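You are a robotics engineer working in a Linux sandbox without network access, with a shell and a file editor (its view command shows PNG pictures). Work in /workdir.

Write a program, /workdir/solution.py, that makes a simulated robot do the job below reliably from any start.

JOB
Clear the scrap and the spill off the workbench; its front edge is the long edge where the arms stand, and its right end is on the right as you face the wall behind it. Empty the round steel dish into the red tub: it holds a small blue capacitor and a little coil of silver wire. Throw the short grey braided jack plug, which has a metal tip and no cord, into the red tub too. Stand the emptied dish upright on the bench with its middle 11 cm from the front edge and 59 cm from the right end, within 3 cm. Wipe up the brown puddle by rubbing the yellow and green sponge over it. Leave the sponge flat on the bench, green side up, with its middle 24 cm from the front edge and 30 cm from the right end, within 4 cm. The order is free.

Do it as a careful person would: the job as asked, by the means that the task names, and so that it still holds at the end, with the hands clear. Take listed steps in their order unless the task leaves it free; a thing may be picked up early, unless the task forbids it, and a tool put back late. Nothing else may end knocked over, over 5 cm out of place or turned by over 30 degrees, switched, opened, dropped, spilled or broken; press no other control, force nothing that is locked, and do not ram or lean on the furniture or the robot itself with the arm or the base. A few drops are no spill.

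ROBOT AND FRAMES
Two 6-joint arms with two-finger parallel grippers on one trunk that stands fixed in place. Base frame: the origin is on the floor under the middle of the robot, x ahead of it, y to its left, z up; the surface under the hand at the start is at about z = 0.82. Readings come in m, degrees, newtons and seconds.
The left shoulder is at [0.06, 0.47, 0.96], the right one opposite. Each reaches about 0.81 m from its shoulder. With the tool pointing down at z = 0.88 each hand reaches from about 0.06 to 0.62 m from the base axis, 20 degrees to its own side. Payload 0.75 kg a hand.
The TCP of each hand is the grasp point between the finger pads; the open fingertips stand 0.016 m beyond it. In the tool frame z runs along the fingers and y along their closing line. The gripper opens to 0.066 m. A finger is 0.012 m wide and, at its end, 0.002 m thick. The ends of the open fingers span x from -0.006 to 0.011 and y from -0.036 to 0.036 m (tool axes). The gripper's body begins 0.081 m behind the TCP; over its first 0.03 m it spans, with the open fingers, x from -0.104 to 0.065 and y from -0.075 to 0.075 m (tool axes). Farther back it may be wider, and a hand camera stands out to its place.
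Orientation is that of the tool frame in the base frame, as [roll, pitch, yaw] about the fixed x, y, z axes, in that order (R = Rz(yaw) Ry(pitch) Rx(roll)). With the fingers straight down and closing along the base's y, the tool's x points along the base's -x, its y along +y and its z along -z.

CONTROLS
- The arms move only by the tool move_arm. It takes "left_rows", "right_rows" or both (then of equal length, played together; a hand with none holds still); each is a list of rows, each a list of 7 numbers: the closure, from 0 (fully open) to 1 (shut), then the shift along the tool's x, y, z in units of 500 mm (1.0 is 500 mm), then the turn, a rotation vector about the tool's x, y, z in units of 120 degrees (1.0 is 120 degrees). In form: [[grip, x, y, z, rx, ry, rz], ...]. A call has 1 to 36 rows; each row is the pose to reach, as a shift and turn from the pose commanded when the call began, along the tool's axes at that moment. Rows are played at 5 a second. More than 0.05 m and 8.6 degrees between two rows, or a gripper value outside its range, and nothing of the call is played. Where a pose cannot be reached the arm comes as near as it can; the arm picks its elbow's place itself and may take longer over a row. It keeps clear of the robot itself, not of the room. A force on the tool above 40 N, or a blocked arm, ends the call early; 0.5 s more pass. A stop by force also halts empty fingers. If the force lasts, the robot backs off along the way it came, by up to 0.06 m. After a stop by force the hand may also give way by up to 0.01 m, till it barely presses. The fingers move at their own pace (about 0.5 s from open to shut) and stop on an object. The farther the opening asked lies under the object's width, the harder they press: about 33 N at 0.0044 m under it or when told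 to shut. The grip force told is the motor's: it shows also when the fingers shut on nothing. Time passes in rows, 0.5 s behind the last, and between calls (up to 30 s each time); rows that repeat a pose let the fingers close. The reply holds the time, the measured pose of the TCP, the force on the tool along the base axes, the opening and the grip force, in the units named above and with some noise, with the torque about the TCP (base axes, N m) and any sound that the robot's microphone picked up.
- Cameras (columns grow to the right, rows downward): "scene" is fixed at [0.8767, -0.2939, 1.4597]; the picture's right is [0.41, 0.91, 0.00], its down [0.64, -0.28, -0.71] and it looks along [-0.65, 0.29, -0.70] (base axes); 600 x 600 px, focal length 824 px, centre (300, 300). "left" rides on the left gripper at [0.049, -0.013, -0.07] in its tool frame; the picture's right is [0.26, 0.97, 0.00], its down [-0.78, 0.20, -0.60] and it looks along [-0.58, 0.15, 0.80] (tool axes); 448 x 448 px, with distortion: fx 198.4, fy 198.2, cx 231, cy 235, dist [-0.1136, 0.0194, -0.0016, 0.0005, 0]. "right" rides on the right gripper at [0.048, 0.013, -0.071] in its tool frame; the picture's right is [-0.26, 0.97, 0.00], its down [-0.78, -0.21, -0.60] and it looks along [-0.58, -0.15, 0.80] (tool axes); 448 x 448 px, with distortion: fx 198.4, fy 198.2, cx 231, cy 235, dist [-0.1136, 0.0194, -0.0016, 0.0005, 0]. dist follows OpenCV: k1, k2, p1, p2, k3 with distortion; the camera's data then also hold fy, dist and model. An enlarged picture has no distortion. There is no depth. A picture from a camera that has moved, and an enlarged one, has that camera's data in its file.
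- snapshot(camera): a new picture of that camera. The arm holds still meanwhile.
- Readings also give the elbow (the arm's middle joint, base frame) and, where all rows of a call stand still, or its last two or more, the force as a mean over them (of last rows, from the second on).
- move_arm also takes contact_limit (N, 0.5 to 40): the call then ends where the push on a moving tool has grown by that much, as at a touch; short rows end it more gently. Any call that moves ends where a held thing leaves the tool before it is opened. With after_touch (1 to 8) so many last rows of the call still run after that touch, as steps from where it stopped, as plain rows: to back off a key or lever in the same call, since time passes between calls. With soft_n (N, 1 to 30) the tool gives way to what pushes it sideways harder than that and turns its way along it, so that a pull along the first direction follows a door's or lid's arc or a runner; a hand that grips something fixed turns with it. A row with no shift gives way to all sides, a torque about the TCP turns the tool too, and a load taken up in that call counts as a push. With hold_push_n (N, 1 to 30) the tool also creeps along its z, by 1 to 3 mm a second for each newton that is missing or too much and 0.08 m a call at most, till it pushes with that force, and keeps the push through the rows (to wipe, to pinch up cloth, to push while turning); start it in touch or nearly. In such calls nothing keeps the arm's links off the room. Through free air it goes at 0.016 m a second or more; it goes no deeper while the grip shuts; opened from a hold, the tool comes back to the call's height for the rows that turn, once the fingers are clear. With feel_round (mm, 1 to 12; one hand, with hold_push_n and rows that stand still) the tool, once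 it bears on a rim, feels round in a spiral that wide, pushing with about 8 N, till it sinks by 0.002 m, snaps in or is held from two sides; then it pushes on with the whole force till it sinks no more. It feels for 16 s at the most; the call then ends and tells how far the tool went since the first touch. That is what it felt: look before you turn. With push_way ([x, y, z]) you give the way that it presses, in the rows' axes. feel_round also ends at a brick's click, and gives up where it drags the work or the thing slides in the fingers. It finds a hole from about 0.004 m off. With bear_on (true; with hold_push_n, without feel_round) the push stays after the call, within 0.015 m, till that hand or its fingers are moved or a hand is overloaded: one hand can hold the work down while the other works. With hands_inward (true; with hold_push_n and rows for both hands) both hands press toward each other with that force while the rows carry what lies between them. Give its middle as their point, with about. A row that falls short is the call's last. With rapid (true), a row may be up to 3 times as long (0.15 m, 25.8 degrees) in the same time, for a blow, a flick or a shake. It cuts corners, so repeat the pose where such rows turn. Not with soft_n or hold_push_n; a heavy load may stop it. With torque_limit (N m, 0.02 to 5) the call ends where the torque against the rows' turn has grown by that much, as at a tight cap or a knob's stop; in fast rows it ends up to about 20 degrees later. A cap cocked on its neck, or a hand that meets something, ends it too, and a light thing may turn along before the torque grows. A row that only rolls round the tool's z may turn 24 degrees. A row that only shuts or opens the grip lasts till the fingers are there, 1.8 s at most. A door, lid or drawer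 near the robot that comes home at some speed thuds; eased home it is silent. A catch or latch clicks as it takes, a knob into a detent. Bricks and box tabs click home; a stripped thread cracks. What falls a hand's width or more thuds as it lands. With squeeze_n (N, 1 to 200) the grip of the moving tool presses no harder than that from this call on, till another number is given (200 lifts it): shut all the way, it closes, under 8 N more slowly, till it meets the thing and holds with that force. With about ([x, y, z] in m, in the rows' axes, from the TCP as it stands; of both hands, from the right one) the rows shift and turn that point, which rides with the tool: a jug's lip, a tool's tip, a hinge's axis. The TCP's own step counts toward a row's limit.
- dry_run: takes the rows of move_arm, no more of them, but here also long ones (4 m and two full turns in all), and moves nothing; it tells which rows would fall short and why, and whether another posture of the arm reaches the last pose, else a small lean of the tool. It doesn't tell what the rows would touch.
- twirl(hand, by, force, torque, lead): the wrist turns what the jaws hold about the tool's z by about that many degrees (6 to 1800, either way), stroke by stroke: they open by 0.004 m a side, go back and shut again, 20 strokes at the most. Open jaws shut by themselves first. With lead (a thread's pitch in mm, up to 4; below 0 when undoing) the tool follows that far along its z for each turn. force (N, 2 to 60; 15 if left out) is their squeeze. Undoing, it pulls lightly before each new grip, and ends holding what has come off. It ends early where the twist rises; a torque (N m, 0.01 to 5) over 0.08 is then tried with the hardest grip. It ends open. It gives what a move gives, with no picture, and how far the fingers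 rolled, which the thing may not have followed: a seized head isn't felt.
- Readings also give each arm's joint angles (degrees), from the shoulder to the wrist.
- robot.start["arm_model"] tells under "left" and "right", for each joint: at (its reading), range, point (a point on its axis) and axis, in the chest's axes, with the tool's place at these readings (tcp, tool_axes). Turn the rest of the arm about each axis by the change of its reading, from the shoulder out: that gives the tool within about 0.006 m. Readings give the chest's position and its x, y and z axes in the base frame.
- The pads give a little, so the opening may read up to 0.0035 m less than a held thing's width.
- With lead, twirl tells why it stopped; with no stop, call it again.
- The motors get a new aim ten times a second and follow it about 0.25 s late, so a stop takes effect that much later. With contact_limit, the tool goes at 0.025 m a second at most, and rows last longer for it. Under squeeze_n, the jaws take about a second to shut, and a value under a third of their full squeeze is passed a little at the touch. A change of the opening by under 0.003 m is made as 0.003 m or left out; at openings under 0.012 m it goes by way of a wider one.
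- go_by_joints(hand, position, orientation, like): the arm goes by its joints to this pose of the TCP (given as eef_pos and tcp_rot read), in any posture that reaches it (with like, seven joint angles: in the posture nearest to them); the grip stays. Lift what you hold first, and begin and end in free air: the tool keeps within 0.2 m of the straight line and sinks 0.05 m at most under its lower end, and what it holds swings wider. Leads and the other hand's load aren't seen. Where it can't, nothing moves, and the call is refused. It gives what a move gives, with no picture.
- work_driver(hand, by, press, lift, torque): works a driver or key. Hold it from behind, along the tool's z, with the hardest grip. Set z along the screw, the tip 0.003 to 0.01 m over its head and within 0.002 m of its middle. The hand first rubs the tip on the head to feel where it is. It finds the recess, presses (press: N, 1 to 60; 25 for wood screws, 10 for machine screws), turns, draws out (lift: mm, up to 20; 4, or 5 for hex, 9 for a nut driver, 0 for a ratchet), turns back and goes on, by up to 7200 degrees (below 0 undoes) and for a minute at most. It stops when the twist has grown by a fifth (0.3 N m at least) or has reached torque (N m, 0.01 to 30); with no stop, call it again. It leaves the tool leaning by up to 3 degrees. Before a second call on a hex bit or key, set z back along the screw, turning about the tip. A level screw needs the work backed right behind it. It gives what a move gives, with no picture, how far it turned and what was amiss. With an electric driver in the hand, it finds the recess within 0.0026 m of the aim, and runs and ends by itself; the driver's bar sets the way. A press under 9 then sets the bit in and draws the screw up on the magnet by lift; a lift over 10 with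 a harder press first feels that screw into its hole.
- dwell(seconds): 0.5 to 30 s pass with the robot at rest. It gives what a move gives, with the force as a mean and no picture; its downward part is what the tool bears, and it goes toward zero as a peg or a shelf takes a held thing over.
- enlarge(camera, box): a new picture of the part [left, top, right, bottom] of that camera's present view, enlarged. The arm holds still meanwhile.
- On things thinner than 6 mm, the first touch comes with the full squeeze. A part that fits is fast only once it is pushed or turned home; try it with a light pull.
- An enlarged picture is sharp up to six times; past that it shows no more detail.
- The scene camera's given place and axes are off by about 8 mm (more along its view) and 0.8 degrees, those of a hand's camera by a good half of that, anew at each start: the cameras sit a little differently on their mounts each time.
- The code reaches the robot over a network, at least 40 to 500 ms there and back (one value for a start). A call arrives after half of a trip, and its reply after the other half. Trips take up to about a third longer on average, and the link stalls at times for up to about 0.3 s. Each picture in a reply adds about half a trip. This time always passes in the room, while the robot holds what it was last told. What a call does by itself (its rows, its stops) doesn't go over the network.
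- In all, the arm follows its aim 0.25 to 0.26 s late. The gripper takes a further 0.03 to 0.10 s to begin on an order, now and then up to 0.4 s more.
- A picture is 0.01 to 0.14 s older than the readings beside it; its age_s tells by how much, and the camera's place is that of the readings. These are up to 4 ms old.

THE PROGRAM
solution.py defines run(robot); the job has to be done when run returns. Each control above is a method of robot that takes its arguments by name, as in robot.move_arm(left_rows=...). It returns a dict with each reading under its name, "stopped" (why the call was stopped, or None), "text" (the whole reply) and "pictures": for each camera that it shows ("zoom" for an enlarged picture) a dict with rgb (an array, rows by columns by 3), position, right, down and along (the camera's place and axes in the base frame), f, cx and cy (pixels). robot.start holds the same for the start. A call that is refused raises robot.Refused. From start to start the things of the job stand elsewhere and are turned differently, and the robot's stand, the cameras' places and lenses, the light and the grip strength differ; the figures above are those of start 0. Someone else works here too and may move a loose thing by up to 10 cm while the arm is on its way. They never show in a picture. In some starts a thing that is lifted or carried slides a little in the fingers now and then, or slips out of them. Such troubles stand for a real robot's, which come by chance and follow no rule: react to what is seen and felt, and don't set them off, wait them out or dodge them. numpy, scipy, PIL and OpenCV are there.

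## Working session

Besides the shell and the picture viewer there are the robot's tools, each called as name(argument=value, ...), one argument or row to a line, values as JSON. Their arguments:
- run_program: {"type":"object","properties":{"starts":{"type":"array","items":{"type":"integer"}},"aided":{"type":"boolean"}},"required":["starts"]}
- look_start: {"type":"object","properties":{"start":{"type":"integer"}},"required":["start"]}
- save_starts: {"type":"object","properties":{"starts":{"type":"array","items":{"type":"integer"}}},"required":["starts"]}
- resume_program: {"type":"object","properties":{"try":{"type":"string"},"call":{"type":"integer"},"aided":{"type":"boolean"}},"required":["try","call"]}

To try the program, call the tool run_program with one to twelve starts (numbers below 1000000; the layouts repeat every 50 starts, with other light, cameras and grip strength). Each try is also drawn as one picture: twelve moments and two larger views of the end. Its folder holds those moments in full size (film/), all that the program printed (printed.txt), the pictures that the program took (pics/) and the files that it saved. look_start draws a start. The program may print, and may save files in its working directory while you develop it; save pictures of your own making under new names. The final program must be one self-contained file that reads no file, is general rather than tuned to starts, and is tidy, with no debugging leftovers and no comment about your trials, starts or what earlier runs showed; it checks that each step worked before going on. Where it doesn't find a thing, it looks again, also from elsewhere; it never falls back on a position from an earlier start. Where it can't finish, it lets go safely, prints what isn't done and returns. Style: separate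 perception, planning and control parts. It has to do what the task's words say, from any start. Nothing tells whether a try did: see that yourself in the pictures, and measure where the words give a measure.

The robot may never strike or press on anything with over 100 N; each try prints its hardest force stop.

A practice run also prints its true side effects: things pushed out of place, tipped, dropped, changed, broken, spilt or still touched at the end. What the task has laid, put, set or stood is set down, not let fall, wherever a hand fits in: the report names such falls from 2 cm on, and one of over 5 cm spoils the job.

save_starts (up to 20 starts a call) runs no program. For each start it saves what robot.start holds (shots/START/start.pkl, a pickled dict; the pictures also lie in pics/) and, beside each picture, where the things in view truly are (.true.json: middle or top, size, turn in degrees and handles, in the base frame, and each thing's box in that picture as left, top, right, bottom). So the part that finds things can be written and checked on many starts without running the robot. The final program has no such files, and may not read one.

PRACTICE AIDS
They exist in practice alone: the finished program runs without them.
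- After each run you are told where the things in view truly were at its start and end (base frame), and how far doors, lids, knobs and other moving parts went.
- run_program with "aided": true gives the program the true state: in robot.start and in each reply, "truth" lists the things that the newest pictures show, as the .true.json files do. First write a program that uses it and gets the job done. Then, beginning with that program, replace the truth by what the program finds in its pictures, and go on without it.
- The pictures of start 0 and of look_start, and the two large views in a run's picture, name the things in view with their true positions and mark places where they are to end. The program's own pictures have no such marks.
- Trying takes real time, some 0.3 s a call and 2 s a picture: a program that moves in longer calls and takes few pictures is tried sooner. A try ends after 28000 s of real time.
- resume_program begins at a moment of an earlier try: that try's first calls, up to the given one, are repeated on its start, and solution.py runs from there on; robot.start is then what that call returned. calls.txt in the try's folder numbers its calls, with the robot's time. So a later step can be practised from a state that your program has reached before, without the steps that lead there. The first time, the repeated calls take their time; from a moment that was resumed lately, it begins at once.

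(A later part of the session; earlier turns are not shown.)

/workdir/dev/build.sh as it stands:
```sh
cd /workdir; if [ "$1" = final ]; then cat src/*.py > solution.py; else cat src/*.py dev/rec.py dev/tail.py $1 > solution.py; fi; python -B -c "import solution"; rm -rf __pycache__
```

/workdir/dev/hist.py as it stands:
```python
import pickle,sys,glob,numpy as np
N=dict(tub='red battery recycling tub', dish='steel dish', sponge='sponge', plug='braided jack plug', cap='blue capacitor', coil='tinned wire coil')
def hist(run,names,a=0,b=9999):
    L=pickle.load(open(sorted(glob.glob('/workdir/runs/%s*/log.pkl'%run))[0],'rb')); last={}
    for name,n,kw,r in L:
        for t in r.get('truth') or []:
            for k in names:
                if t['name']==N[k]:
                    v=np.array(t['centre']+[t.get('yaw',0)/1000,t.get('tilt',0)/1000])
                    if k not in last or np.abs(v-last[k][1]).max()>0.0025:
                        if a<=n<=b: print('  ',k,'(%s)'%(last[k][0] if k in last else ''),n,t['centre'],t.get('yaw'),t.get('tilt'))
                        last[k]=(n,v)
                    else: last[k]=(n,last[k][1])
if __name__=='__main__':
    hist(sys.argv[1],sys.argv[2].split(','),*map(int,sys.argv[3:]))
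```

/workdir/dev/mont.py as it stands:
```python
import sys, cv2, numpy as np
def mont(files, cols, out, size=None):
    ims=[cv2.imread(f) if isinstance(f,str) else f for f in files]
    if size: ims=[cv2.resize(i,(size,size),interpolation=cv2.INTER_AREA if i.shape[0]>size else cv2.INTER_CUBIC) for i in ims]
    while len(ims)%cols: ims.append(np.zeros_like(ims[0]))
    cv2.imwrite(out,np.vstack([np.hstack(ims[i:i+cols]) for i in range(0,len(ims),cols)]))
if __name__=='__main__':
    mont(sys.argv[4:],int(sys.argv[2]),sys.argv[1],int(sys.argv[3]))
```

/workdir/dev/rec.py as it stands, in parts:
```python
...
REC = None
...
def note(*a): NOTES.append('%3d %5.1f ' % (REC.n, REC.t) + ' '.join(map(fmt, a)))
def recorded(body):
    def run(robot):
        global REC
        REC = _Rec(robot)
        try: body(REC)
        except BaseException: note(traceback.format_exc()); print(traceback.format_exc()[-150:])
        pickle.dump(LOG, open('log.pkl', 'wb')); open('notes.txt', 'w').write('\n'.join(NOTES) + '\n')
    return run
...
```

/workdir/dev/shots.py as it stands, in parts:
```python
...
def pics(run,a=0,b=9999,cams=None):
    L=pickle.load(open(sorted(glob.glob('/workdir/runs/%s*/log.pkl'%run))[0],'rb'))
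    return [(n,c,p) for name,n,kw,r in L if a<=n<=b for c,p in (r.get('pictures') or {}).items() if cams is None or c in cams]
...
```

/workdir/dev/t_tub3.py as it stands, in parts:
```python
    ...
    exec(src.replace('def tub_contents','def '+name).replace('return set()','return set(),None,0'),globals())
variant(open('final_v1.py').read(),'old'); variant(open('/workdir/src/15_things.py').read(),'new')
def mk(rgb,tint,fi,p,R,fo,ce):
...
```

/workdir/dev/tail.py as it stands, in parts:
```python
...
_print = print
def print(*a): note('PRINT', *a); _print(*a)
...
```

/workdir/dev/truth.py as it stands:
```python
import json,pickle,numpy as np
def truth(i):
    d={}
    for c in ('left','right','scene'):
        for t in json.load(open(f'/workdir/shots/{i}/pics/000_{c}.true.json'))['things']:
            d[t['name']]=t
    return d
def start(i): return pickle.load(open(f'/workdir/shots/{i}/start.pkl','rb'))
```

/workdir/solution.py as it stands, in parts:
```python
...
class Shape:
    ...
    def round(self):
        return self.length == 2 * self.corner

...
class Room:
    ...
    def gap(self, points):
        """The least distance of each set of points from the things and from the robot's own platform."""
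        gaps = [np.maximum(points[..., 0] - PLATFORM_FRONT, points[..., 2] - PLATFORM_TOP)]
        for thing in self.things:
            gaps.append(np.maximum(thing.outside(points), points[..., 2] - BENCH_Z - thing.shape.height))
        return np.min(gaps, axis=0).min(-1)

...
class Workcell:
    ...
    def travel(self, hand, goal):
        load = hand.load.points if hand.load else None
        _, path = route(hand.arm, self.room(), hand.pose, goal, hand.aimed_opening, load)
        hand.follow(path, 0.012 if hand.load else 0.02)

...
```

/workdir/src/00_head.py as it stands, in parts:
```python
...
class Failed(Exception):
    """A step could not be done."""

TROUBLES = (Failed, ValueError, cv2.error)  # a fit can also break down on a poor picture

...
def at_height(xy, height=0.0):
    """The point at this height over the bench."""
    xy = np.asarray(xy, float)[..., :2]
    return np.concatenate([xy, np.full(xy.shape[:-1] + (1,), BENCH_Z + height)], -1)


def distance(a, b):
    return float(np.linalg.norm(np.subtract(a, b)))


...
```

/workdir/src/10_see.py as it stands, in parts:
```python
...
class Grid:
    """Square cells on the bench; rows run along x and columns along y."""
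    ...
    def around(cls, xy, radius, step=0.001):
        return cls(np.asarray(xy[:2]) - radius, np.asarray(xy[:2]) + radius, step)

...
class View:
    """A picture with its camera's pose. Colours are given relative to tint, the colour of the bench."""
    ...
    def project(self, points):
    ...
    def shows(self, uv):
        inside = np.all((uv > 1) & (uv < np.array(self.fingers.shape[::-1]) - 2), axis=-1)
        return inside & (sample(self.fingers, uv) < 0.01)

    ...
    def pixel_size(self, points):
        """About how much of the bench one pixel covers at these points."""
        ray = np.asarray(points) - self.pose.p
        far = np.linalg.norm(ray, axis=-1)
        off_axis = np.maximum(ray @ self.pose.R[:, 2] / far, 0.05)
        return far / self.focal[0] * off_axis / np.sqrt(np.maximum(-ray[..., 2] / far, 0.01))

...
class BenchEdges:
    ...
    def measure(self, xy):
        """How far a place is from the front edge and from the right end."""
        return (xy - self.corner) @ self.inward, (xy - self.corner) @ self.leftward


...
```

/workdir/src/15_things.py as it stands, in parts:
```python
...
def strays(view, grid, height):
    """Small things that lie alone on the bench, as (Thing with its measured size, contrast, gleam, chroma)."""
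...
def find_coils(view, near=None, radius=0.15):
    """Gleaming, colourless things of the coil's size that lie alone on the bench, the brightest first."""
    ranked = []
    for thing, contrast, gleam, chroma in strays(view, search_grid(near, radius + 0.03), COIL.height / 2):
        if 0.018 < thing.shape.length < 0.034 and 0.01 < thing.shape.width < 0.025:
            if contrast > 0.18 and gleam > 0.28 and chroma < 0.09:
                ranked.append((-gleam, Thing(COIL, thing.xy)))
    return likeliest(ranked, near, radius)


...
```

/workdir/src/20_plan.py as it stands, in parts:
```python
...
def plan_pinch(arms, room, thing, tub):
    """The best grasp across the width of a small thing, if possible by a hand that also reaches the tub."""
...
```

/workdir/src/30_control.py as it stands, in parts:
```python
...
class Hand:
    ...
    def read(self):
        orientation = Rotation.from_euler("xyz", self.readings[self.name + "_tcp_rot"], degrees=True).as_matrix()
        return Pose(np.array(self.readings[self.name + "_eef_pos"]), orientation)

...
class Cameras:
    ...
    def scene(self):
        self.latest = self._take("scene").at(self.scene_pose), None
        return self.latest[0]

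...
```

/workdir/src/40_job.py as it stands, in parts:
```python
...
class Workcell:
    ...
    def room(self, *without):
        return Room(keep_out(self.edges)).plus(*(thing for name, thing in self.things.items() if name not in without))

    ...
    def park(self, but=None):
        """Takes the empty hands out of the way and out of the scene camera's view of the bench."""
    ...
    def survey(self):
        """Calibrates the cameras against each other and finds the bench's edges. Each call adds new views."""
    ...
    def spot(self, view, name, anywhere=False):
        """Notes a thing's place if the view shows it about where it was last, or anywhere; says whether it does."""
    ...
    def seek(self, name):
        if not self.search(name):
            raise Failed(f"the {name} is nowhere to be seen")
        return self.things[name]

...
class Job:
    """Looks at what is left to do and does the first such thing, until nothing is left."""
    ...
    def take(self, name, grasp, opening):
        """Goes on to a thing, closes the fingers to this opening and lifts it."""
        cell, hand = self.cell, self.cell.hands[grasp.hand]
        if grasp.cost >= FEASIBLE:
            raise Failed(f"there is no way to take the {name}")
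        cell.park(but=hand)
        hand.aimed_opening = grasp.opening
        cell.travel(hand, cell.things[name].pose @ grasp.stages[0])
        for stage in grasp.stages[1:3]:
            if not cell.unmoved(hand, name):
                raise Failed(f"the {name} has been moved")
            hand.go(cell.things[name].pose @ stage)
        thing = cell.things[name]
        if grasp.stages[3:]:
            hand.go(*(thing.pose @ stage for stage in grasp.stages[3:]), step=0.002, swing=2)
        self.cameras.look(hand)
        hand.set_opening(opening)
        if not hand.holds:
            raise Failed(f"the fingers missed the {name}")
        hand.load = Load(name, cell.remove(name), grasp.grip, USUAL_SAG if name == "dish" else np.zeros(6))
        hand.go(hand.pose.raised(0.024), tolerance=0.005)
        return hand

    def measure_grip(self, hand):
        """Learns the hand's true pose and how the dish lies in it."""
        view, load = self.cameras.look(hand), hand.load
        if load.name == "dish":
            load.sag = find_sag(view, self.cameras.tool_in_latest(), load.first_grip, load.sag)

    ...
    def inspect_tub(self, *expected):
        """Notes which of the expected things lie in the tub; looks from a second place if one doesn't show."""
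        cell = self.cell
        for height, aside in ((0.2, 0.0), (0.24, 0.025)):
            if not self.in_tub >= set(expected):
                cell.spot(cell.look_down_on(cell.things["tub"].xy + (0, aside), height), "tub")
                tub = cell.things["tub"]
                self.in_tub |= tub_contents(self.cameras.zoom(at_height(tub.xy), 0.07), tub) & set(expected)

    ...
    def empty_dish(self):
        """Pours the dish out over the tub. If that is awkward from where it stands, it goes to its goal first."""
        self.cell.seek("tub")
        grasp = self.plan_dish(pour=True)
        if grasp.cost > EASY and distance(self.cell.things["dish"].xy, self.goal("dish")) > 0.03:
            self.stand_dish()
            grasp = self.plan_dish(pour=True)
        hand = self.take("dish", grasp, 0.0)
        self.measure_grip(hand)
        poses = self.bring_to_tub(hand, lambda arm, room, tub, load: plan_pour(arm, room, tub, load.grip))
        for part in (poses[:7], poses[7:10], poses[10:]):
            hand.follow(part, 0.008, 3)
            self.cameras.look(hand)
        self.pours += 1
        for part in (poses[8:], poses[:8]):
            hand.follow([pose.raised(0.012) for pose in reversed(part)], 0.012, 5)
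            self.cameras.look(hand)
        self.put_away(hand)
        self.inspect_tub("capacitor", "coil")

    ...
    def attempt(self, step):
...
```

View /workdir/dev/m1.png

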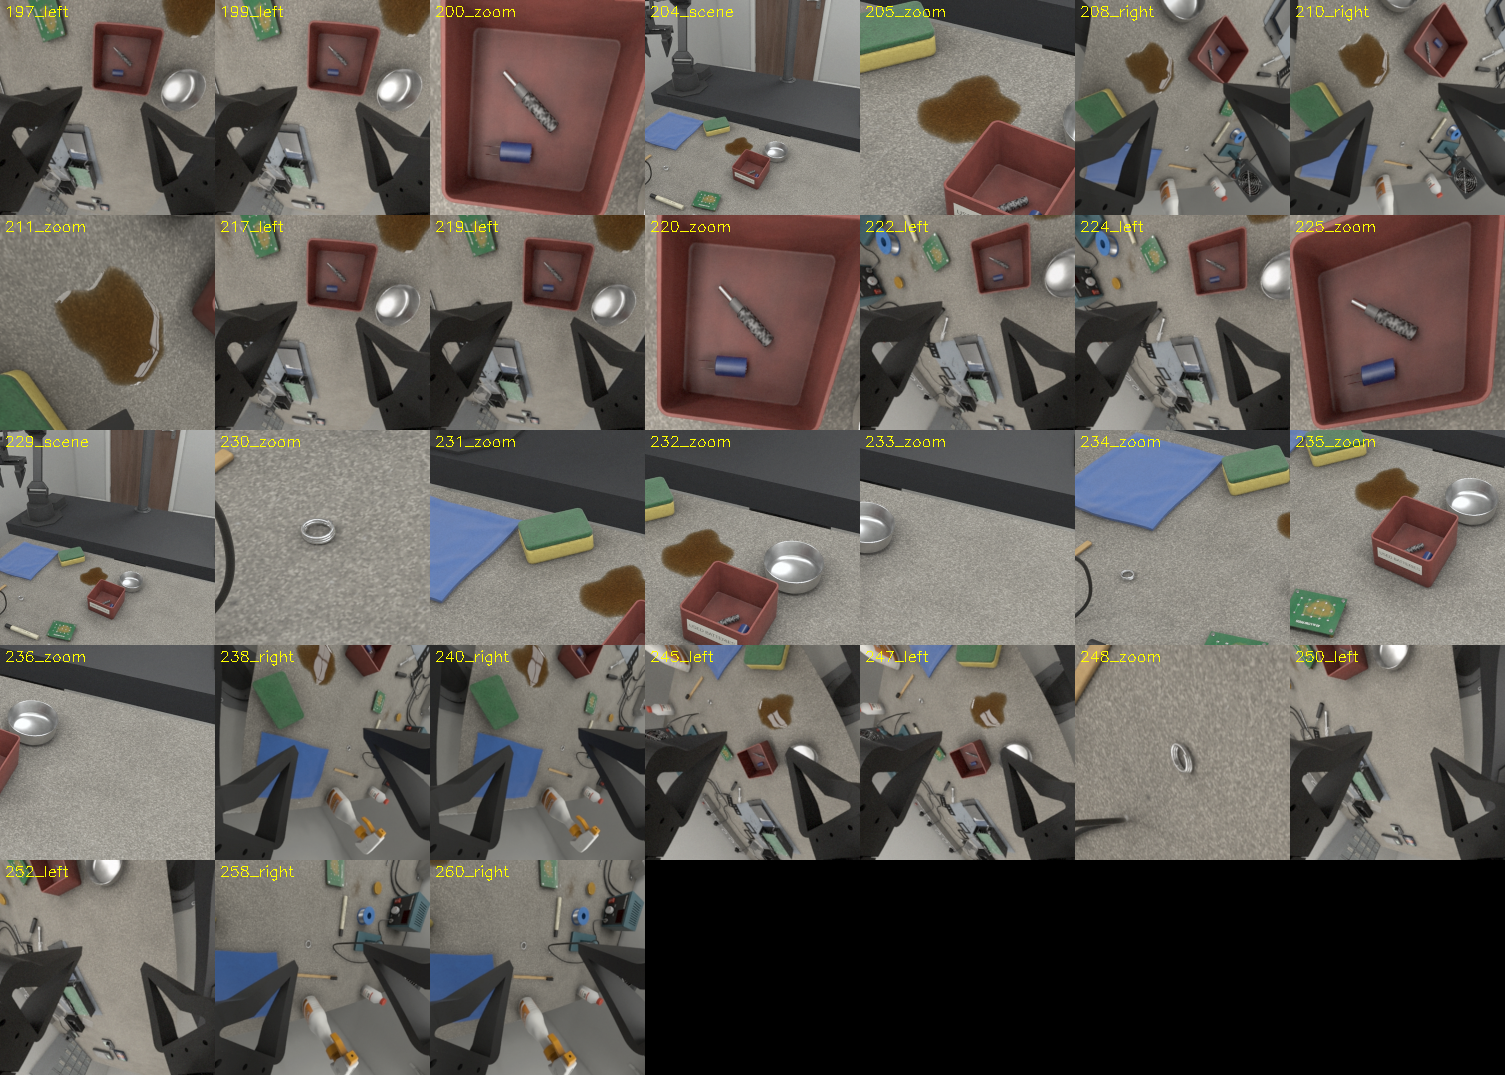

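```bash
cd /workdir; cat dev/lib.py; sed -n 1,140p src/10_see.py; cat dev/exp_spill.py; cat dev/t_coil1.py; cat dev/coil_data.py
```

```text
import glob,sys,pickle,time,json
sys.path.insert(0,'/workdir/dev')
from mont import mont
from truth import truth,start
for _f in sorted(glob.glob('/workdir/src/*.py')): exec(compile(open(_f).read(),_f,'exec'))
def readpose(r,h): return Pose(np.array(r[h+'_eef_pos']),Rotation.from_euler('xyz',r[h+'_tcp_rot'],degrees=True).as_matrix())
def tyaw(t):
    if 'yaw' in t: return t['yaw']
    c=np.array(t['corners']); e=c[1]-c[0]; e2=c[2]-c[1]
    return bearing(e2 if np.linalg.norm(e2)>np.linalg.norm(e) else e)
def mkview(d):
    v=View.__new__(View); v.__dict__.update({k:x for k,x in d.items() if k not in 'pR'}); v.pose=Pose(d['p'],d['R']); return v

# ---------------------------------------------------------------- perception: pictures

# Hue range and least chroma, relative to the colour of the bench.
COLOURS = {"red": (-20, 23, 0.22), "brown": (27, 74, 0.16), "yellow to green": (73, 172, 0.24),
           "green": (128, 172, 0.24), "blue": (212, 275, 0.20)}
WORK_AREA = (np.array([0.17, -0.45]), np.array([0.68, 0.50]))


def blur(image, sigma):
    return cv2.GaussianBlur(np.asarray(image, np.float32), (0, 0), sigma)


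def masked_blur(image, mask, sigma):
    return blur(image * mask, sigma) / (blur(mask, sigma) + 1e-4)


def grown(mask, radius):
    """The mask dilated, or eroded for a negative radius."""
    kernel = cv2.getStructuringElement(cv2.MORPH_ELLIPSE, (2 * abs(radius) + 1,) * 2)
    return (cv2.dilate if radius > 0 else cv2.erode)(mask.astype(np.uint8), kernel) > 0


def blobs(mask, least):
    """The connected parts of at least so many cells, the largest first."""
    count, labels, stats, _ = cv2.connectedComponentsWithStats(mask.astype(np.uint8))
    areas = stats[:, cv2.CC_STAT_AREA]
    return [labels == k for k in sorted(range(1, count), key=lambda k: -areas[k]) if areas[k] >= least]


def filled(mask):
    """The convex hull of a mask."""
    hull = cv2.convexHull(np.argwhere(mask)[:, ::-1].astype(np.int32))
    return cv2.fillConvexPoly(np.zeros(mask.shape, np.uint8), hull, 1) > 0


def sample(image, uv):
    return map_coordinates(np.asarray(image, np.float32), np.moveaxis(uv[..., ::-1], -1, 0), order=1, mode="nearest")


class Grid:
    """Square cells on the bench; rows run along x and columns along y."""

    def __init__(self, low, high, step=0.001):
        self.step = step
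        self.low = np.round(np.asarray(low, float) / step) * step
        self.shape = tuple(np.maximum(np.round((np.asarray(high) - self.low) / step).astype(int), 2))

    @classmethod
    def around(cls, xy, radius, step=0.001):
        return cls(np.asarray(xy[:2]) - radius, np.asarray(xy[:2]) + radius, step)

    def place(self, cell):
        return self.low + np.asarray(cell) * self.step

    def cell(self, xy):
        return (np.asarray(xy)[..., :2] - self.low) / self.step

    def points(self, height=0.0):
        return at_height(self.place(np.moveaxis(np.indices(self.shape), 0, -1)), height)


class View:
    """A picture with its camera's pose. Colours are given relative to tint, the colour of the bench."""

    def __init__(self, picture, tint=None):
        self.rgb = np.asarray(picture["rgb"])
        axes = np.array([picture["right"], picture["down"], picture["along"]], float).T
        self.pose = Pose(np.array(picture["position"], float), Rotation.from_matrix(axes).as_matrix())
        self.focal = np.array([picture["f"], picture.get("fy", picture["f"])], float)
        self.centre = np.array([picture["cx"], picture["cy"]], float) - 0.5
        self.distortion = np.array(picture.get("dist", np.zeros(5)), float)
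        self.fingers = np.zeros(self.rgb.shape[:2], bool)
        self.tint = self._bench_colour() if tint is None else tint

    def _bench_colour(self):
        uv = np.moveaxis(np.indices(self.rgb.shape[:2])[::-1, 3::6, 3::6], 0, -1).reshape(-1, 2)
        xy = self.on_plane(uv)[:, :2]
        colours = self.rgb[uv[:, 1], uv[:, 0]].astype(float) + 4
        pale = (colours.mean(1) > 62) & (colours.min(1) > 0.55 * colours.max(1))
        on_bench = pale & np.all((xy > (0.28, -0.4)) & (xy < (0.6, 0.45)), axis=1)
        return np.median(colours[on_bench if on_bench.sum() > 60 else slice(None)], axis=0)

    def at(self, pose):
        view = copy.copy(self)
        view.pose = pose
        return view

    def hidden_by(self, *hulls):
        """The same view, in which what each set of points encloses counts as covered."""
        view, mask = copy.copy(self), np.zeros(self.fingers.shape, np.uint8)
        for hull in hulls:
            if np.all((hull - self.pose.p) @ self.pose.R[:, 2] > 0):
                cv2.fillConvexPoly(mask, cv2.convexHull(np.round(self.project(hull)).astype(np.int32)), 1)
        view.fingers = self.fingers | grown(mask, 4)
        return view

    def project(self, points):
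        q = (np.asarray(points) - self.pose.p) @ self.pose.R
        x, y = np.clip(np.moveaxis(q[..., :2] / np.maximum(q[..., 2:], 1e-4), -1, 0), -5, 5)
        k1, k2, p1, p2, k3 = self.distortion
        r = x * x + y * y
        radial = 1 + r * (k1 + r * (k2 + r * k3))
        bent = [x * radial + 2 * p1 * x * y + p2 * (r + 2 * x * x), y * radial + p1 * (r + 2 * y * y) + 2 * p2 * x * y]
        return np.stack(bent, -1) * self.focal + self.centre

    def on_plane(self, uv, height=0.0):
        """Where the rays through these pixels meet the level plane at this height over the bench."""
        bent = ((np.asarray(uv, float) - self.centre) / self.focal).reshape(-1, 1, 2)
        steps = (cv2.TERM_CRITERIA_COUNT, 20, 0)
        flat = cv2.undistortPointsIter(bent, np.eye(3), self.distortion, None, None, steps).reshape(-1, 2)
        rays = np.c_[flat, np.ones(len(flat))] @ self.pose.R.T
        return self.pose.p + rays * ((BENCH_Z + height - self.pose.p[2]) / np.minimum(rays[:, 2:], -1e-3))

    def shows(self, uv):
        inside = np.all((uv > 1) & (uv < np.array(self.fingers.shape[::-1]) - 2), axis=-1)
        return inside & (sample(self.fingers, uv) < 0.01)

    def plan(self, grid, height, *images):
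        """Which cells of a level plane are in view, then each image as seen from above on that plane."""
        uv = self.project(grid.points(height)).astype(np.float32)
        middle = self.on_plane(np.array(self.fingers.shape[::-1]) / 2, height)[0]
        sigma = max(0.4 * grid.step / self.pixel_size(middle), 0.1)
        warped = [cv2.remap(blur(image, sigma), uv, None, cv2.INTER_LINEAR, borderMode=cv2.BORDER_REPLICATE)
                  for image in images]
        return self.shows(uv), *warped

    def pixel_size(self, points):
        """About how much of the bench one pixel covers at these points."""
        ray = np.asarray(points) - self.pose.p
        far = np.linalg.norm(ray, axis=-1)
        off_axis = np.maximum(ray @ self.pose.R[:, 2] / far, 0.05)
        return far / self.focal[0] * off_axis / np.sqrt(np.maximum(-ray[..., 2] / far, 0.01))

    @cached_property
    def light(self):
        return np.log((self.rgb.mean(-1, dtype=np.float32) + 4) / np.float32(self.tint.mean()))

    @cached_property
    def _hue_chroma(self):
_pp = plan_pour
_ed = Job.empty_dish
FAKE = []
def empty_dish(self):
    FAKE[:] = [self.cell.things['dish'].xy + (-0.01, -0.02)] if not self.pours else []
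    if self.pours: raise KeyboardInterrupt
    return _ed(self)
Job.empty_dish = empty_dish
def plan_pour(arm, room, tub, grip):
    return _pp(arm, room.plus(tub), replace(tub, xy=FAKE[0]), grip) if FAKE else _pp(arm, room, tub, grip)
from lib import *
D=pickle.load(open('coil.pkl','rb')); seen=Counter()
for run,n,kind,d,t in D:
    v=mkview(d); px=v.pixel_size(np.array(t['centre'])); key=(run,kind,round(np.log(px)*2))
    seen[key]+=1
    if seen[key]>1: continue
    S=strays(v,Grid(*WORK_AREA),0.005)
    f=lambda s:'(%.3f %.3f L%.0f W%.0f o%.2f g%.2f c%.2f)'%(*s[0].xy,s[0].shape.length*1e3,s[0].shape.width*1e3,*s[1:])
    print(run[-2:],n,kind,'%.1f'%(px*1e3),'HIT',[f(s) for s in S if distance(s[0].xy,t['centre'][:2])<0.012],'other',[f(s) for s in S if distance(s[0].xy,t['centre'][:2])>=0.012])
from lib import *
D=[]
for run in sorted(glob.glob('/workdir/runs/014_*')):
    L=pickle.load(open(run+'/log.pkl','rb')); pic={n:(name,kw,r) for name,n,kw,r in L if r.get('pictures')}
    vs={n:kw for name,n,kw,r in L if name=='view'}; last=None; coil=None; cap=None
    for n in sorted(pic):
        name,kw,r=pic[n]
        for t in r.get('truth') or []:
            if t['name']=='tinned wire coil': coil=t
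        if n in vs:
            last=vs[n]; v=View(r['pictures'][last['hand']],last['tint']).at(Pose(last['p'],last['R']))
        elif name=='enlarge' and last: v=View(r['pictures']['zoom'],last['tint']).at(Pose(last['p'],last['R']))
        else: continue
        if last['hand']!='scene': v.fingers=finger_mask(v,Pose(last['mp'],last['mR']),last['opening'])
        if coil and coil['centre'][2]<0.829 and n>85 and v.shows(v.project(np.array([coil['centre']])))[0] and v.pixel_size(np.array(coil['centre']))<0.0022:
            D.append((run[-7:],n,last['hand']+('' if n in vs else ' zoom'),dict(rgb=v.rgb,p=v.pose.p,R=v.pose.R,focal=v.focal,centre=v.centre,distortion=v.distortion,fingers=v.fingers,tint=v.tint),coil))
pickle.dump(D,open('coil.pkl','wb')); print(len(D))
```

```bash
cd /workdir/dev; cat > t_coil2.py <<'E'
from lib import *
def load(f, tint=None):
    d=json.load(open(f[:-4]+'.json')); d['rgb']=cv2.imread(f)[...,::-1].copy(); return View(d,tint)
if __name__=='__main__':
  for run,lo,hi,xy in (('043_start1338',140,283,(0.541,-0.22)),):
    tints={}
    for f in sorted(glob.glob('/workdir/runs/%s/pics/*.png'%run)):
        n,kind=f.split('/')[-1][:-4].split('_'); n=int(n)
        if kind!='zoom': cam=kind
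        v=load(f,tints.get(cam)); tints[cam]=v.tint
        if not lo<=n<=hi or not v.shows(v.project(at_height(np.array([xy]))))[0]: continue
        S=[s for s in strays(v,Grid.around(np.array(xy),0.09),0.005) if distance(s[0].xy,xy)<0.04]
        ff=lambda s:'(%.3f %.3f L%.0f W%.0f o%.2f g%.2f c%.2f)'%(*s[0].xy,s[0].shape.length*1e3,s[0].shape.width*1e3,*s[1:])
        print(n,cam,kind,'%.1f'%(v.pixel_size(at_height(xy))*1e3),[ff(s) for s in S])
E
python -B t_coil2.py; python -B t_coil1.py | cut -c1-230
```

```text
143 scene scene 1.4 ['(0.540 -0.213 L28 W16 o0.23 g0.39 c0.05)']
147 right right 2.0 ['(0.538 -0.243 L31 W19 o0.19 g0.31 c0.05)']
149 right right 2.0 ['(0.540 -0.244 L30 W19 o0.18 g0.29 c0.04)']
168 scene scene 1.4 ['(0.540 -0.213 L28 W16 o0.24 g0.39 c0.05)']
170 scene scene 1.4 ['(0.540 -0.213 L28 W17 o0.23 g0.39 c0.05)']
171 scene scene 1.4 ['(0.540 -0.213 L28 W15 o0.24 g0.40 c0.05)']
175 right right 0.5 []
204 scene scene 1.4 ['(0.540 -0.213 L28 W16 o0.24 g0.39 c0.05)']
208 right right 2.1 ['(0.539 -0.244 L31 W19 o0.20 g0.36 c0.05)']
210 right right 2.0 ['(0.539 -0.243 L29 W18 o0.18 g0.27 c0.05)']
229 scene scene 1.4 ['(0.540 -0.213 L28 W16 o0.24 g0.39 c0.05)']
230 scene zoom 0.2 ['(0.541 -0.213 L26 W19 o0.25 g0.23 c0.02)']
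234 scene zoom 0.6 ['(0.541 -0.213 L26 W19 o0.26 g0.31 c0.03)']
238 right right 2.0 ['(0.533 -0.236 L25 W18 o0.21 g0.28 c0.05)']
240 right right 2.0 ['(0.532 -0.236 L25 W20 o0.17 g0.25 c0.05)']
245 left left 2.1 ['(0.541 -0.209 L30 W18 o0.20 g0.31 c0.04)']
247 left left 2.1 ['(0.541 -0.208 L31 W19 o0.19 g0.31 c0.04)']
248 left zoom 0.4 ['(0.541 -0.209 L28 W19 o0.31 g0.28 c0.03)']
258 right right 1.3 ['(0.535 -0.226 L22 W17 o0.20 g0.29 c0.04)']
260 right right 1.3 ['(0.535 -0.226 L24 W16 o0.22 g0.30 c0.04)']
263 scene scene 1.4 ['(0.540 -0.213 L28 W15 o0.24 g0.40 c0.05)']
264 scene scene 1.4 ['(0.540 -0.213 L28 W15 o0.24 g0.40 c0.05)']
265 scene zoom 0.2 ['(0.541 -0.213 L26 W19 o0.25 g0.22 c0.02)']
266 scene zoom 0.6 ['(0.541 -0.213 L27 W19 o0.26 g0.30 c0.03)']
267 scene zoom 0.6 ['(0.541 -0.213 L26 W19 o0.26 g0.31 c0.03)']
270 right right 1.1 ['(0.540 -0.225 L25 W18 o0.23 g0.32 c0.04)']
272 right right 1.1 ['(0.541 -0.225 L25 W18 o0.24 g0.34 c0.04)']
275 right right 0.7 ['(0.538 -0.222 L25 W19 o0.28 g0.33 c0.02)']
278 right right 0.6 ['(0.539 -0.221 L24 W20 o0.28 g0.37 c0.02)']
282 right right 0.6 []
t1 100 scene 1.5 HIT ['(0.463 -0.085 L29 W15 o0.31 g0.65 c0.04)'] other ['(0.352 0.135 L69 W24 o0.26 g-0.11 c0.02)', '(0.486 -0.126 L36 W18 o0.30 g-0.12 c0.22)', '(0.615 0.209 L17 W12 o0.35 g-0.07 c0.05)', '(0.571 0.212 L14 W8 o0.
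t1 116 scene zoom 0.3 HIT ['(0.463 -0.084 L31 W15 o0.25 g0.43 c0.02)'] other ['(0.485 -0.125 L38 W19 o0.29 g-0.11 c0.18)']
t1 336 scene zoom 0.6 HIT ['(0.463 -0.084 L31 W15 o0.26 g0.49 c0.02)'] other []
t1 340 scene zoom 0.7 HIT ['(0.463 -0.084 L32 W15 o0.27 g0.50 c0.03)'] other ['(0.485 -0.135 L38 W19 o0.29 g-0.15 c0.15)', '(0.365 0.132 L53 W20 o0.34 g-0.12 c0.02)', '(0.360 0.112 L55 W15 o0.27 g0.65 c0.05)', '(0.357 0.040 L9 W6 
t1 343 right 1.2 HIT ['(0.463 -0.088 L24 W22 o0.22 g0.33 c0.03)'] other ['(0.484 -0.136 L31 W22 o0.35 g-0.08 c0.26)', '(0.568 -0.393 L58 W20 o0.13 g0.20 c0.02)', '(0.627 -0.431 L61 W10 o0.14 g0.27 c0.01)', '(0.245 -0.212 L19 W9 o0
t1 359 right 0.8 HIT ['(0.464 -0.089 L22 W16 o0.24 g0.40 c0.02)'] other ['(0.651 -0.229 L59 W37 o0.53 g0.01 c0.01)', '(0.485 -0.138 L31 W19 o0.26 g-0.09 c0.25)']
t1 366 left 1.0 HIT ['(0.463 -0.083 L26 W15 o0.21 g0.45 c0.03)'] other ['(0.651 -0.254 L59 W29 o0.44 g-0.05 c0.02)', '(0.659 0.111 L50 W21 o0.42 g-0.12 c0.04)', '(0.660 0.154 L68 W15 o0.29 g0.58 c0.05)', '(0.610 0.206 L91 W14 o0.1
13 94 left 0.9 HIT ['(0.554 -0.029 L22 W20 o0.24 g0.45 c0.02)'] other ['(0.658 0.160 L51 W22 o0.46 g-0.08 c0.03)', '(0.659 0.205 L71 W16 o0.29 g0.62 c0.04)', '(0.588 0.256 L67 W15 o0.21 g-0.02 c0.03)', '(0.651 0.261 L19 W14 o0.18 
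13 100 scene 1.4 HIT ['(0.554 -0.031 L27 W19 o0.23 g0.40 c0.02)'] other ['(0.585 -0.150 L32 W20 o0.35 g-0.03 c0.18)', '(0.182 -0.279 L36 W14 o0.53 g0.02 c0.07)', '(0.176 -0.215 L16 W15 o0.61 g0.04 c0.07)', '(0.332 0.211 L22 W9 o0.
13 122 right 1.3 HIT [] other ['(0.588 -0.153 L44 W30 o0.23 g0.07 c0.04)', '(0.630 0.394 L21 W15 o0.16 g0.32 c0.14)', '(0.574 0.254 L18 W17 o0.13 g-0.11 c0.05)', '(0.575 0.058 L13 W8 o0.17 g0.37 c0.10)', '(0.475 -0.151 L17 W6 o0.0
13 170 scene zoom 0.6 HIT ['(0.554 -0.031 L27 W17 o0.25 g0.44 c0.02)'] other []
13 180 left 2.1 HIT ['(0.555 -0.030 L28 W17 o0.25 g0.52 c0.03)'] other ['(0.659 0.205 L73 W16 o0.23 g0.46 c0.05)', '(0.658 0.160 L52 W22 o0.44 g-0.09 c0.02)', '(0.242 0.137 L126 W10 o0.14 g0.11 c0.02)', '(0.547 0.388 L62 W5 o0.12 
13 184 left 1.8 HIT [] other ['(0.549 0.352 L175 W7 o0.16 g-0.09 c0.07)', '(0.678 0.007 L14 W4 o0.13 g-0.15 c0.14)']
13 190 right 1.1 HIT [] other ['(0.588 -0.368 L54 W7 o0.16 g-0.14 c0.02)', '(0.627 -0.432 L36 W18 o0.15 g0.17 c0.04)', '(0.654 -0.285 L15 W7 o0.24 g-0.06 c0.02)', '(0.612 -0.399 L12 W5 o0.14 g-0.19 c0.01)']
22 87 right 1.1 HIT [] other ['(0.435 -0.206 L49 W50 o0.18 g0.40 c0.07)', '(0.498 -0.280 L26 W6 o0.17 g0.32 c0.06)', '(0.397 -0.116 L33 W6 o0.13 g0.24 c0.01)', '(0.649 0.320 L17 W8 o0.27 g0.02 c0.16)', '(0.431 -0.136 L20 W7 o0.18 
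22 97 right 1.2 HIT ['(0.426 -0.155 L23 W18 o0.25 g0.40 c0.04)'] other ['(0.503 -0.444 L33 W20 o0.21 g0.45 c0.03)']
22 108 scene 1.1 HIT ['(0.427 -0.156 L22 W17 o0.28 g0.43 c0.04)'] other ['(0.555 -0.298 L50 W36 o0.56 g0.07 c0.02)', '(0.275 0.050 L68 W44 o0.32 g0.80 c0.07)', '(0.254 0.031 L42 W9 o0.24 g0.49 c0.05)', '(0.290 0.004 L18 W5 o0.17 g
22 109 scene zoom 0.3 HIT [] other []
22 124 scene zoom 0.5 HIT ['(0.428 -0.155 L23 W18 o0.24 g0.36 c0.02)'] other []
t7 100 scene 1.2 HIT ['(0.582 -0.110 L22 W13 o0.29 g0.57 c0.04)'] other ['(0.322 0.097 L56 W39 o0.28 g0.74 c0.05)', '(0.518 -0.242 L32 W20 o0.25 g0.03 c0.41)', '(0.311 0.073 L36 W8 o0.24 g0.51 c0.04)']
t7 122 right 0.9 HIT [] other ['(0.654 -0.253 L59 W12 o0.53 g-0.04 c0.02)', '(0.514 -0.242 L30 W22 o0.23 g0.02 c0.21)']
t7 174 scene zoom 0.5 HIT [] other ['(0.616 -0.235 L55 W22 o0.56 g-0.02 c0.01)']
t7 178 right 2.1 HIT [] other ['(0.651 -0.247 L70 W30 o0.56 g-0.01 c0.02)', '(0.658 0.150 L71 W14 o0.23 g0.37 c0.04)', '(0.541 -0.392 L46 W15 o0.15 g0.23 c0.02)', '(0.627 -0.438 L40 W10 o0.14 g0.28 c0.02)', '(0.582 -0.403 L31 W8 o
t7 194 right 1.3 HIT ['(0.582 -0.112 L23 W19 o0.26 g0.46 c0.03)'] other ['(0.642 -0.335 L33 W21 o0.74 g-0.05 c0.06)']
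t7 201 left 1.4 HIT ['(0.580 -0.108 L25 W11 o0.27 g0.61 c0.02)'] other ['(0.659 0.111 L49 W20 o0.49 g-0.10 c0.04)', '(0.661 0.154 L67 W16 o0.31 g0.65 c0.04)']
```

```bash
cd /workdir; python - <<'E'
import re
def sub(f,a,b):
    s=open(f).read(); assert s.count(a)==1,(f,a,s.count(a)); open(f,'w').write(s.replace(a,b))
sub('src/15_things.py','if contrast > 0.18 and gleam > 0.28 and chroma < 0.09:','if contrast > 0.16 and gleam > 0.16 and chroma < 0.09:')
sub('src/00_head.py','''TROUBLES = (Failed,''','''class Moved(Failed):
    """A thing is not where it seemed to be."""


TROUBLES = (Failed,''')
sub('src/40_job.py','''                raise Failed(f"the {name} has been moved")''','''                raise Moved(f"the {name} is not where it was seen")''')
sub('src/40_job.py','''    def measure_grip(self, hand):''','''    def pinch(self, name):
        """Takes a piece of scrap. Where the hand's closer look corrects its place, the grasp is planned anew."""
        cell = self.cell
        for _ in range(3):
            grasp = plan_pinch(cell.arms, cell.room(name, "tub"), cell.things[name], cell.things["tub"])
            with suppress(Moved):
                return self.take(name, grasp, 0.0)
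        raise Failed(f"the {name} keeps moving")

    def measure_grip(self, hand):''')
sub('src/40_job.py','''        cell = self.cell
        tub, thing = cell.seek("tub"), cell.seek(name)
        hand = self.take(name, plan_pinch(cell.arms, cell.room(name, "tub"), thing, tub), 0.0)
''','''        self.cell.seek("tub")
        self.cell.seek(name)
        hand = self.pinch(name)
''')
E
tail -3 runs/043_start1330/calls.txt
cat > dev/exp_resume.py <<'E'
def _body(robot):
    first = pickle.load(open('/workdir/dev/start_1330.pkl', 'rb')) if False else None
E
python - <<'E'
import pickle
L=pickle.load(open('/workdir/runs/045_start1330/log.pkl','rb'))
s=L[0][3]
import json
open('/workdir/dev/exp_resume.py','w').write('ARM_MODEL = '+json.dumps(s['arm_model'])+'''
def _body(robot):
    start = dict(robot.start); pics = {}
    for cam in ("scene", "left", "right"):
        r = robot.snapshot(camera=cam); pics[cam] = r["pictures"][cam]; start.update(r)
    start["pictures"] = pics; start.setdefault("arm_model", ARM_MODEL); robot.start = start
    job = Job(robot); cell = job.cell
    cell.survey(); cell.park(); scene = job.cameras.scene()
    for n in ("tub", "dish", "sponge"): cell.spot(scene, n)
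    cell.clutter = [c for c in cell.clutter if cell.edges.measure(c.xy)[0] > 0.33]
    job.pours = 2; job.in_tub = {"plug", "coil"}
    for _ in range(3):
        if "capacitor" not in job.in_tub: job.attempt(job.gather_capacitor)
    cell.park(); print(job.in_tub)
run = recorded(_body)
''')
E
sh dev/build.sh dev/exp_resume.py
```

```text
402 800.4 s move_arm
403 800.5 s snapshot
404 801.7 s enlargeTraceback (most recent call last):
  File "<string>", line 1, in <module>
    import solution
  File "/workdir/solution.py", line 2028, in <module>
    ARM_MODEL = {"left": {"at": [60.25, 15.22, 0.0, 69.75, 0.0, 95.82, 60.19], "range": [[-175.0, 175.0], [-104.0, 70.0], [0.0, 0.0], [2.0, 178.0], [-175.0, 175.0], [-105.0, 126.0], [-175.0, 175.0]], "point": [[0.06, 0.47, -0.048], [0.06, 0.47, 0.0], [0.06, 0.47, 0.0], [0.1276, 0.3517, 0.2738], [0.2265, 0.1788, 0.2914], [0.2759, 0.0923, 0.3001], [0.2752, 0.0935, 0.1954]], "axis": [[0.0, 0.0, -1.0], [0.8682, 0.4962, 0.0], [0.0, 0.0, 0.0], [0.8682, 0.4962, 0.0], [-0.4943, 0.8648, -0.0877], [0.8682, 0.4962, 0.0], [0.0068, -0.0119, 0.9999]], "slides": [false, false, false, false, false, false, false], "tcp": [0.2746, 0.0947, 0.1004], "tool_axes": [[-1.0, 0.0001, 0.006], [0.0002, 0.9999, 0.0119], [-0.006, 0.0119, -0.9999]]}, "right": {"at": [-43.1, 2.44, 0.0, 85.3, -0.1, 94.36, -43.08], "range": [[-175.0, 175.0], [-104.0, 70.0], [0.0, 0.0], [2.0, 178.0], [-175.0, 175.0], [-105.0, 126.0], [-175.0, 175.0]], "point": [[0.06, -0.47, -0.0481], [0.06, -0.47, 0.0], [0.06, -0.47, 0.0], [0.1128, -0.5194, 0.2972], [0.2587, -0.6559, 0.3051], [0.3316, -0.7242, 0.309], [0.3287, -0.7217, 0.2044]], "axis": [[0.0, 0.0, 1.0], [0.6833, 0.7302, 0.0], [0.0, 0.0, 0.0], [0.6833, 0.7302, 0.0], [0.7296, -0.6827, 0.0395], [0.6833, 0.7301, -0.0017], [-0.0279, 0.0238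, -0.9993]], "slides": [false, false, false, false, false, false, false], "tcp": [0.3261, -0.7194, 0.1094], "tool_axes": [[-0.9996, 0.001, 0.0271], [0.0016, 0.9997, 0.0238], [-0.0271, 0.0238, -0.9994]]}}
                                                                                                                                                                                                                                                                                                                                                                                                                                                                                                                                                                           ^^^^^
NameError: name 'false' is not defined. Did you mean: 'False'?
```

```bash
cd /workdir; sed -i '1s/false/False/g' dev/exp_resume.py; sh dev/build.sh dev/exp_resume.py
```

```text
(no output)
```

resume_program(
  try="043_start1330",
  call=404,
  aided=true,
)

```text
start 1330: the program ran to its end; ended at 947 s after 66 calls; force stops 0; side effects: none; picture: runs/049_start1330/film.png
truly, at the start (base frame, m): blue capacitor middle [0.547, -0.074, 0.83], turned -90.0 degrees; red battery recycling tub middle [0.517, 0.228, 0.847], turned 164.0 degrees; tinned wire coil middle [0.515, -0.08, 0.827], turned -90.0 degrees; braided jack plug middle [0.431, 0.3, 0.824], turned 113.0 degrees; steel dish middle [0.53, -0.08, 0.834], turned -90.0 degrees; sponge middle [0.35, -0.171, 0.836]; bench cleaner bottle middle [0.6, -0.42, 0.932], turned -90.0 degrees; bench cleaner bottle trigger middle [0.6, -0.389, 1.0], turned to -0.0 degrees (shut 0.0, open 20.0)
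truly, at the end (base frame, m): blue capacitor middle [0.486, 0.235, 0.828], turned -110.0 degrees; red battery recycling tub middle [0.518, 0.228, 0.847], turned 164.0 degrees; tinned wire coil middle [0.498, 0.22, 0.825], turned 132.0 degrees; braided jack plug middle [0.522, 0.226, 0.826], turned 152.0 degrees; steel dish middle [0.4, 0.099, 0.834], turned -22.0 degrees; workbench front strip top [0.415, 0.4, 0.82], turned -90.0 degrees; sponge middle [0.531, -0.19, 0.836]; microfibre cloth middle [0.418, -0.332, 0.823], its own corners [[0.325, -0.234, 0.823], [0.319, -0.42, 0.823], [0.505, -0.427, 0.823], [0.511, -0.241, 0.823]], 100% lying open; bench cleaner bottle trigger middle [0.6, -0.389, 1.0], turned to -0.0 degrees (shut 0.0, open 20.0); bench cleaner bottle middle [0.6, -0.42, 0.932], turned -90.0 degrees
truly, parts that move: bench cleaner bottle trigger turns from 0 (shut) to 20 (open) degrees: -0 at the start, -0 to -0 on the way, -0 at the end
{'capacitor', 'coil', 'plug'}
```

```bash
cd /workdir; grep -v "moved\|route" runs/049_start1330/notes.txt | awk '/STEP/{f=1} f' | cut -c1-170 | head -50
```

```text
 18 819.8 #### STEP gather_capacitor
 18 819.8 plan_view 0.4079 left Pose([0.5149 0.2653 0.9423] yaw -267.3 tilt 10.0)
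 22 856.9   look left 69 Pose([0.5191 0.2608 0.9436] yaw -267.0 tilt 10.3) [ 3.2 -3.1  0.5] [-0.4 -1.   1.2]
 24 859.6   look left 63 Pose([0.5158 0.2654 0.9435] yaw -267.0 tilt 10.4) [ 3.5 -3.   0.6] [-0.4 -1.   1.2]
 24 859.6 find tub [Thing(0.5199 0.2295 73.6)] true [[0.517, 0.228, 0.847], 164, 0]
 25 859.6 tub_contents {'coil', 'plug'}
 25 859.6 plan_view 0.251 left Pose([0.5411 0.2888 0.9841] yaw 75.5 tilt 20.0)
 27 863.8   look left 68 Pose([0.5403 0.2911 0.9843] yaw 75.6 tilt 20.0) [ 2.1 -2.6  1.4] [-0.6 -0.9  1.2]
 29 865.8   look left 66 Pose([0.5406 0.2886 0.9869] yaw 75.3 tilt 20.4) [ 2.  -2.7  1.4] [-0.6 -1.   1.2]
 29 865.8 find tub [Thing(0.5198 0.2297 163.7)] true [[0.517, 0.228, 0.847], 164, 0]
 30 865.8 tub_contents {'coil', 'plug'}
 33 873.5 find capacitor [Thing(0.4455 0.1907 -105.8)] true [[0.457, 0.187, 0.826], 174, 72]
 34 873.5 find capacitor [Thing(0.4481 0.1900 -116.3)] true [[0.457, 0.187, 0.826], 174, 72]
 35 873.5 find tub [Thing(0.5193 0.2289 74.2)] true [[0.517, 0.228, 0.847], 164, 0]
 36 873.5 find capacitor [Thing(0.4453 0.1905 -104.4)] true [[0.457, 0.187, 0.826], 174, 72]
 37 873.5 find capacitor [Thing(0.4482 0.1900 -119.2)] true [[0.457, 0.187, 0.826], 174, 72]
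 37 873.5 plan_drop 0.9807 Pose([0.5193 0.2289 0.863 ] yaw -57.7 tilt 0.0)
 37 873.5 plan_drop 408 Pose([0.5193 0.2289 0.863 ] yaw 26.7 tilt 0.0)
 37 873.5 plan_pinch left 0.9766 Pose([0.0033 0.     0.0157] yaw 0.0 tilt 12.0)
 40 881.4   look left 68 Pose([0.45   0.1917 0.9007] yaw -119.3 tilt 12.1) [ 3.6  2.  -0.3] [-0.3 -0.9  1.1]
 40 881.4 find capacitor [Thing(0.4536 0.1891 -5.7)] true [[0.457, 0.187, 0.826], 174, 72]
 40 881.4 plan_drop 0.9811 Pose([0.5193 0.2289 0.863 ] yaw -57.7 tilt 0.0)
 40 881.4 plan_drop 408 Pose([0.5193 0.2289 0.863 ] yaw 26.7 tilt 0.0)
 40 881.4 plan_pinch left 1.686 Pose([ 0.0065 -0.      0.0161] yaw -180.0 tilt 24.0)
 43 890.9   look left 75 Pose([0.441  0.1873 0.8964] yaw -6.0 tilt 23.2) [-1.9 -1.4 -0.9] [-1.2 -0.5  0.8]
 43 890.9 find capacitor [Thing(0.4553 0.1890 -13.2)] true [[0.457, 0.187, 0.826], 174, 72]
 45 893.9   look left 70 Pose([0.4487 0.1905 0.8718] yaw -12.9 tilt 24.0) [-1.8 -0.9 -0.8] [-1.2 -0.4  0.8]
 45 893.9 find capacitor [Thing(0.4564 0.1889 -12.2)] true [[0.457, 0.187, 0.826], 174, 72]
 48 898.4   look left 84 Pose([0.4506 0.1913 0.8363] yaw -12.2 tilt 23.9) [-2.  -0.9 -1.7] [-1.2 -0.3  0.8]
 49 900.9 grip left [0] 0.0112 20.3
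 50 902.9 plan_drop 0.9565 Pose([0.5193 0.2289 0.871 ] yaw -57.7 tilt 0.0)
 52 908.2   look left 64 Pose([0.522  0.2342 0.9188] yaw -57.1 tilt 1.4) [ 0.8  2.7 -0.7] [-0.2 -0.7  1.2]
 52 908.2 find tub [Thing(0.5205 0.2297 164.0)] true [[0.518, 0.228, 0.847], 164, 0]
 53 908.2   look left 65 Pose([0.5222 0.2343 0.9189] yaw -57.1 tilt 1.4) [ 1.   2.8 -0.6] [-0.2 -0.7  1.2]
 53 908.2 plan_drop 0.9512 Pose([0.5205 0.2297 0.871 ] yaw -27.6 tilt 0.0)
 56 918.9 grip left [0.022] 0.0221 0
 57 921.1 plan_view 0.4113 left Pose([0.516  0.2661 0.9423] yaw -267.2 tilt 10.0)
 60 931.5   look left 64 Pose([0.5172 0.2608 0.9439] yaw -267.4 tilt 10.2) [ 3.2 -3.   0.6] [-0.4 -1.   1.2]
 62 933.5   look left 64 Pose([0.5162 0.2669 0.9433] yaw -267.0 tilt 10.3) [ 3.4 -2.8  0.7] [-0.4 -1.1  1.2]
 62 933.5 find tub [Thing(0.5207 0.2294 164.0)] true [[0.518, 0.228, 0.847], 164, 0]
 63 933.5 tub_contents {'capacitor', 'coil', 'plug'}
 66 946.5 PRINT {'capacitor', 'coil', 'plug'}
```

```bash
cd /workdir; cat > dev/exp_spill2.py <<'E'
_pp = plan_pour
_bt = Job.bring_to_tub
HOME = []
_ed = Job.empty_dish
def empty_dish(self):
    HOME or HOME.append(self.cell.seek('dish').xy)
    return _ed(self)
Job.empty_dish = empty_dish
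def bring_to_tub(self, hand, plan):
    if hand.load.name != 'dish' or self.pours: return _bt(self, hand, plan)
    cell = self.cell; rng = np.random.default_rng(int(abs(REC.start['left_eef_pos'][0]) * 1e4 + abs(REC.start['right_eef_pos'][1]) * 1e7))
    for _ in range(30):
        xy = HOME[0] + rng.uniform((-0.1, -0.15), (0.09, 0.12))
        if cell.room().gap(at_height(xy)[None]) < 0.025: continue
        cost, poses = _pp(hand.arm, cell.room(), replace(cell.things['tub'], xy=xy), hand.load.grip)
        if cost < 8: break
    note('FAKE', xy, cost); _print('spill at', np.round(xy, 2))
    cell.travel(hand, poses[0]); return poses
Job.bring_to_tub = bring_to_tub
E
sh dev/build.sh dev/exp_spill2.py; cat dev/judge.py | head -40
```

```text
import pickle,sys,glob,numpy as np
from hist import N
for d in sorted(glob.glob('/workdir/runs/%s*'%sys.argv[1])):
    L=pickle.load(open(d+'/log.pkl','rb')); last={}; first={}; F=0
    for name,n,kw,r in L:
        for t in r.get('truth') or []: last[t['name']]=(n,t); first.setdefault(t['name'],t)
        for h in ('left','right'):
            if h+'_force' in r: F=max(F,r[h+'_force'][2])
    c=lambda k: np.array(last[N[k]][1]['centre'])
    d0=np.array(first[N['dish']]['centre'][:2])-(0.48,-0.13); d0=np.round(d0/0.05)*0.05
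    print(d.split('/')[-1],'calls',n,'scrap',[ '%d/%d'%(1000*np.linalg.norm((c(k)-c('tub'))[:2]),1000*(c(k)[2]-0.82)) for k in ('plug','cap','coil')],
      'dish %.0f'%(1000*np.linalg.norm(c('dish')[:2]-d0-(0.35,0.05))),last[N['dish']][1].get('tilt'),'sponge %.0f'%(1000*np.linalg.norm(c('sponge')[:2]-d0-(0.48,-0.24))),
      'tub moved %.0f'%(1000*np.linalg.norm(c('tub')[:2]-first[N['tub']]['centre'][:2])),'Fz',F)
```

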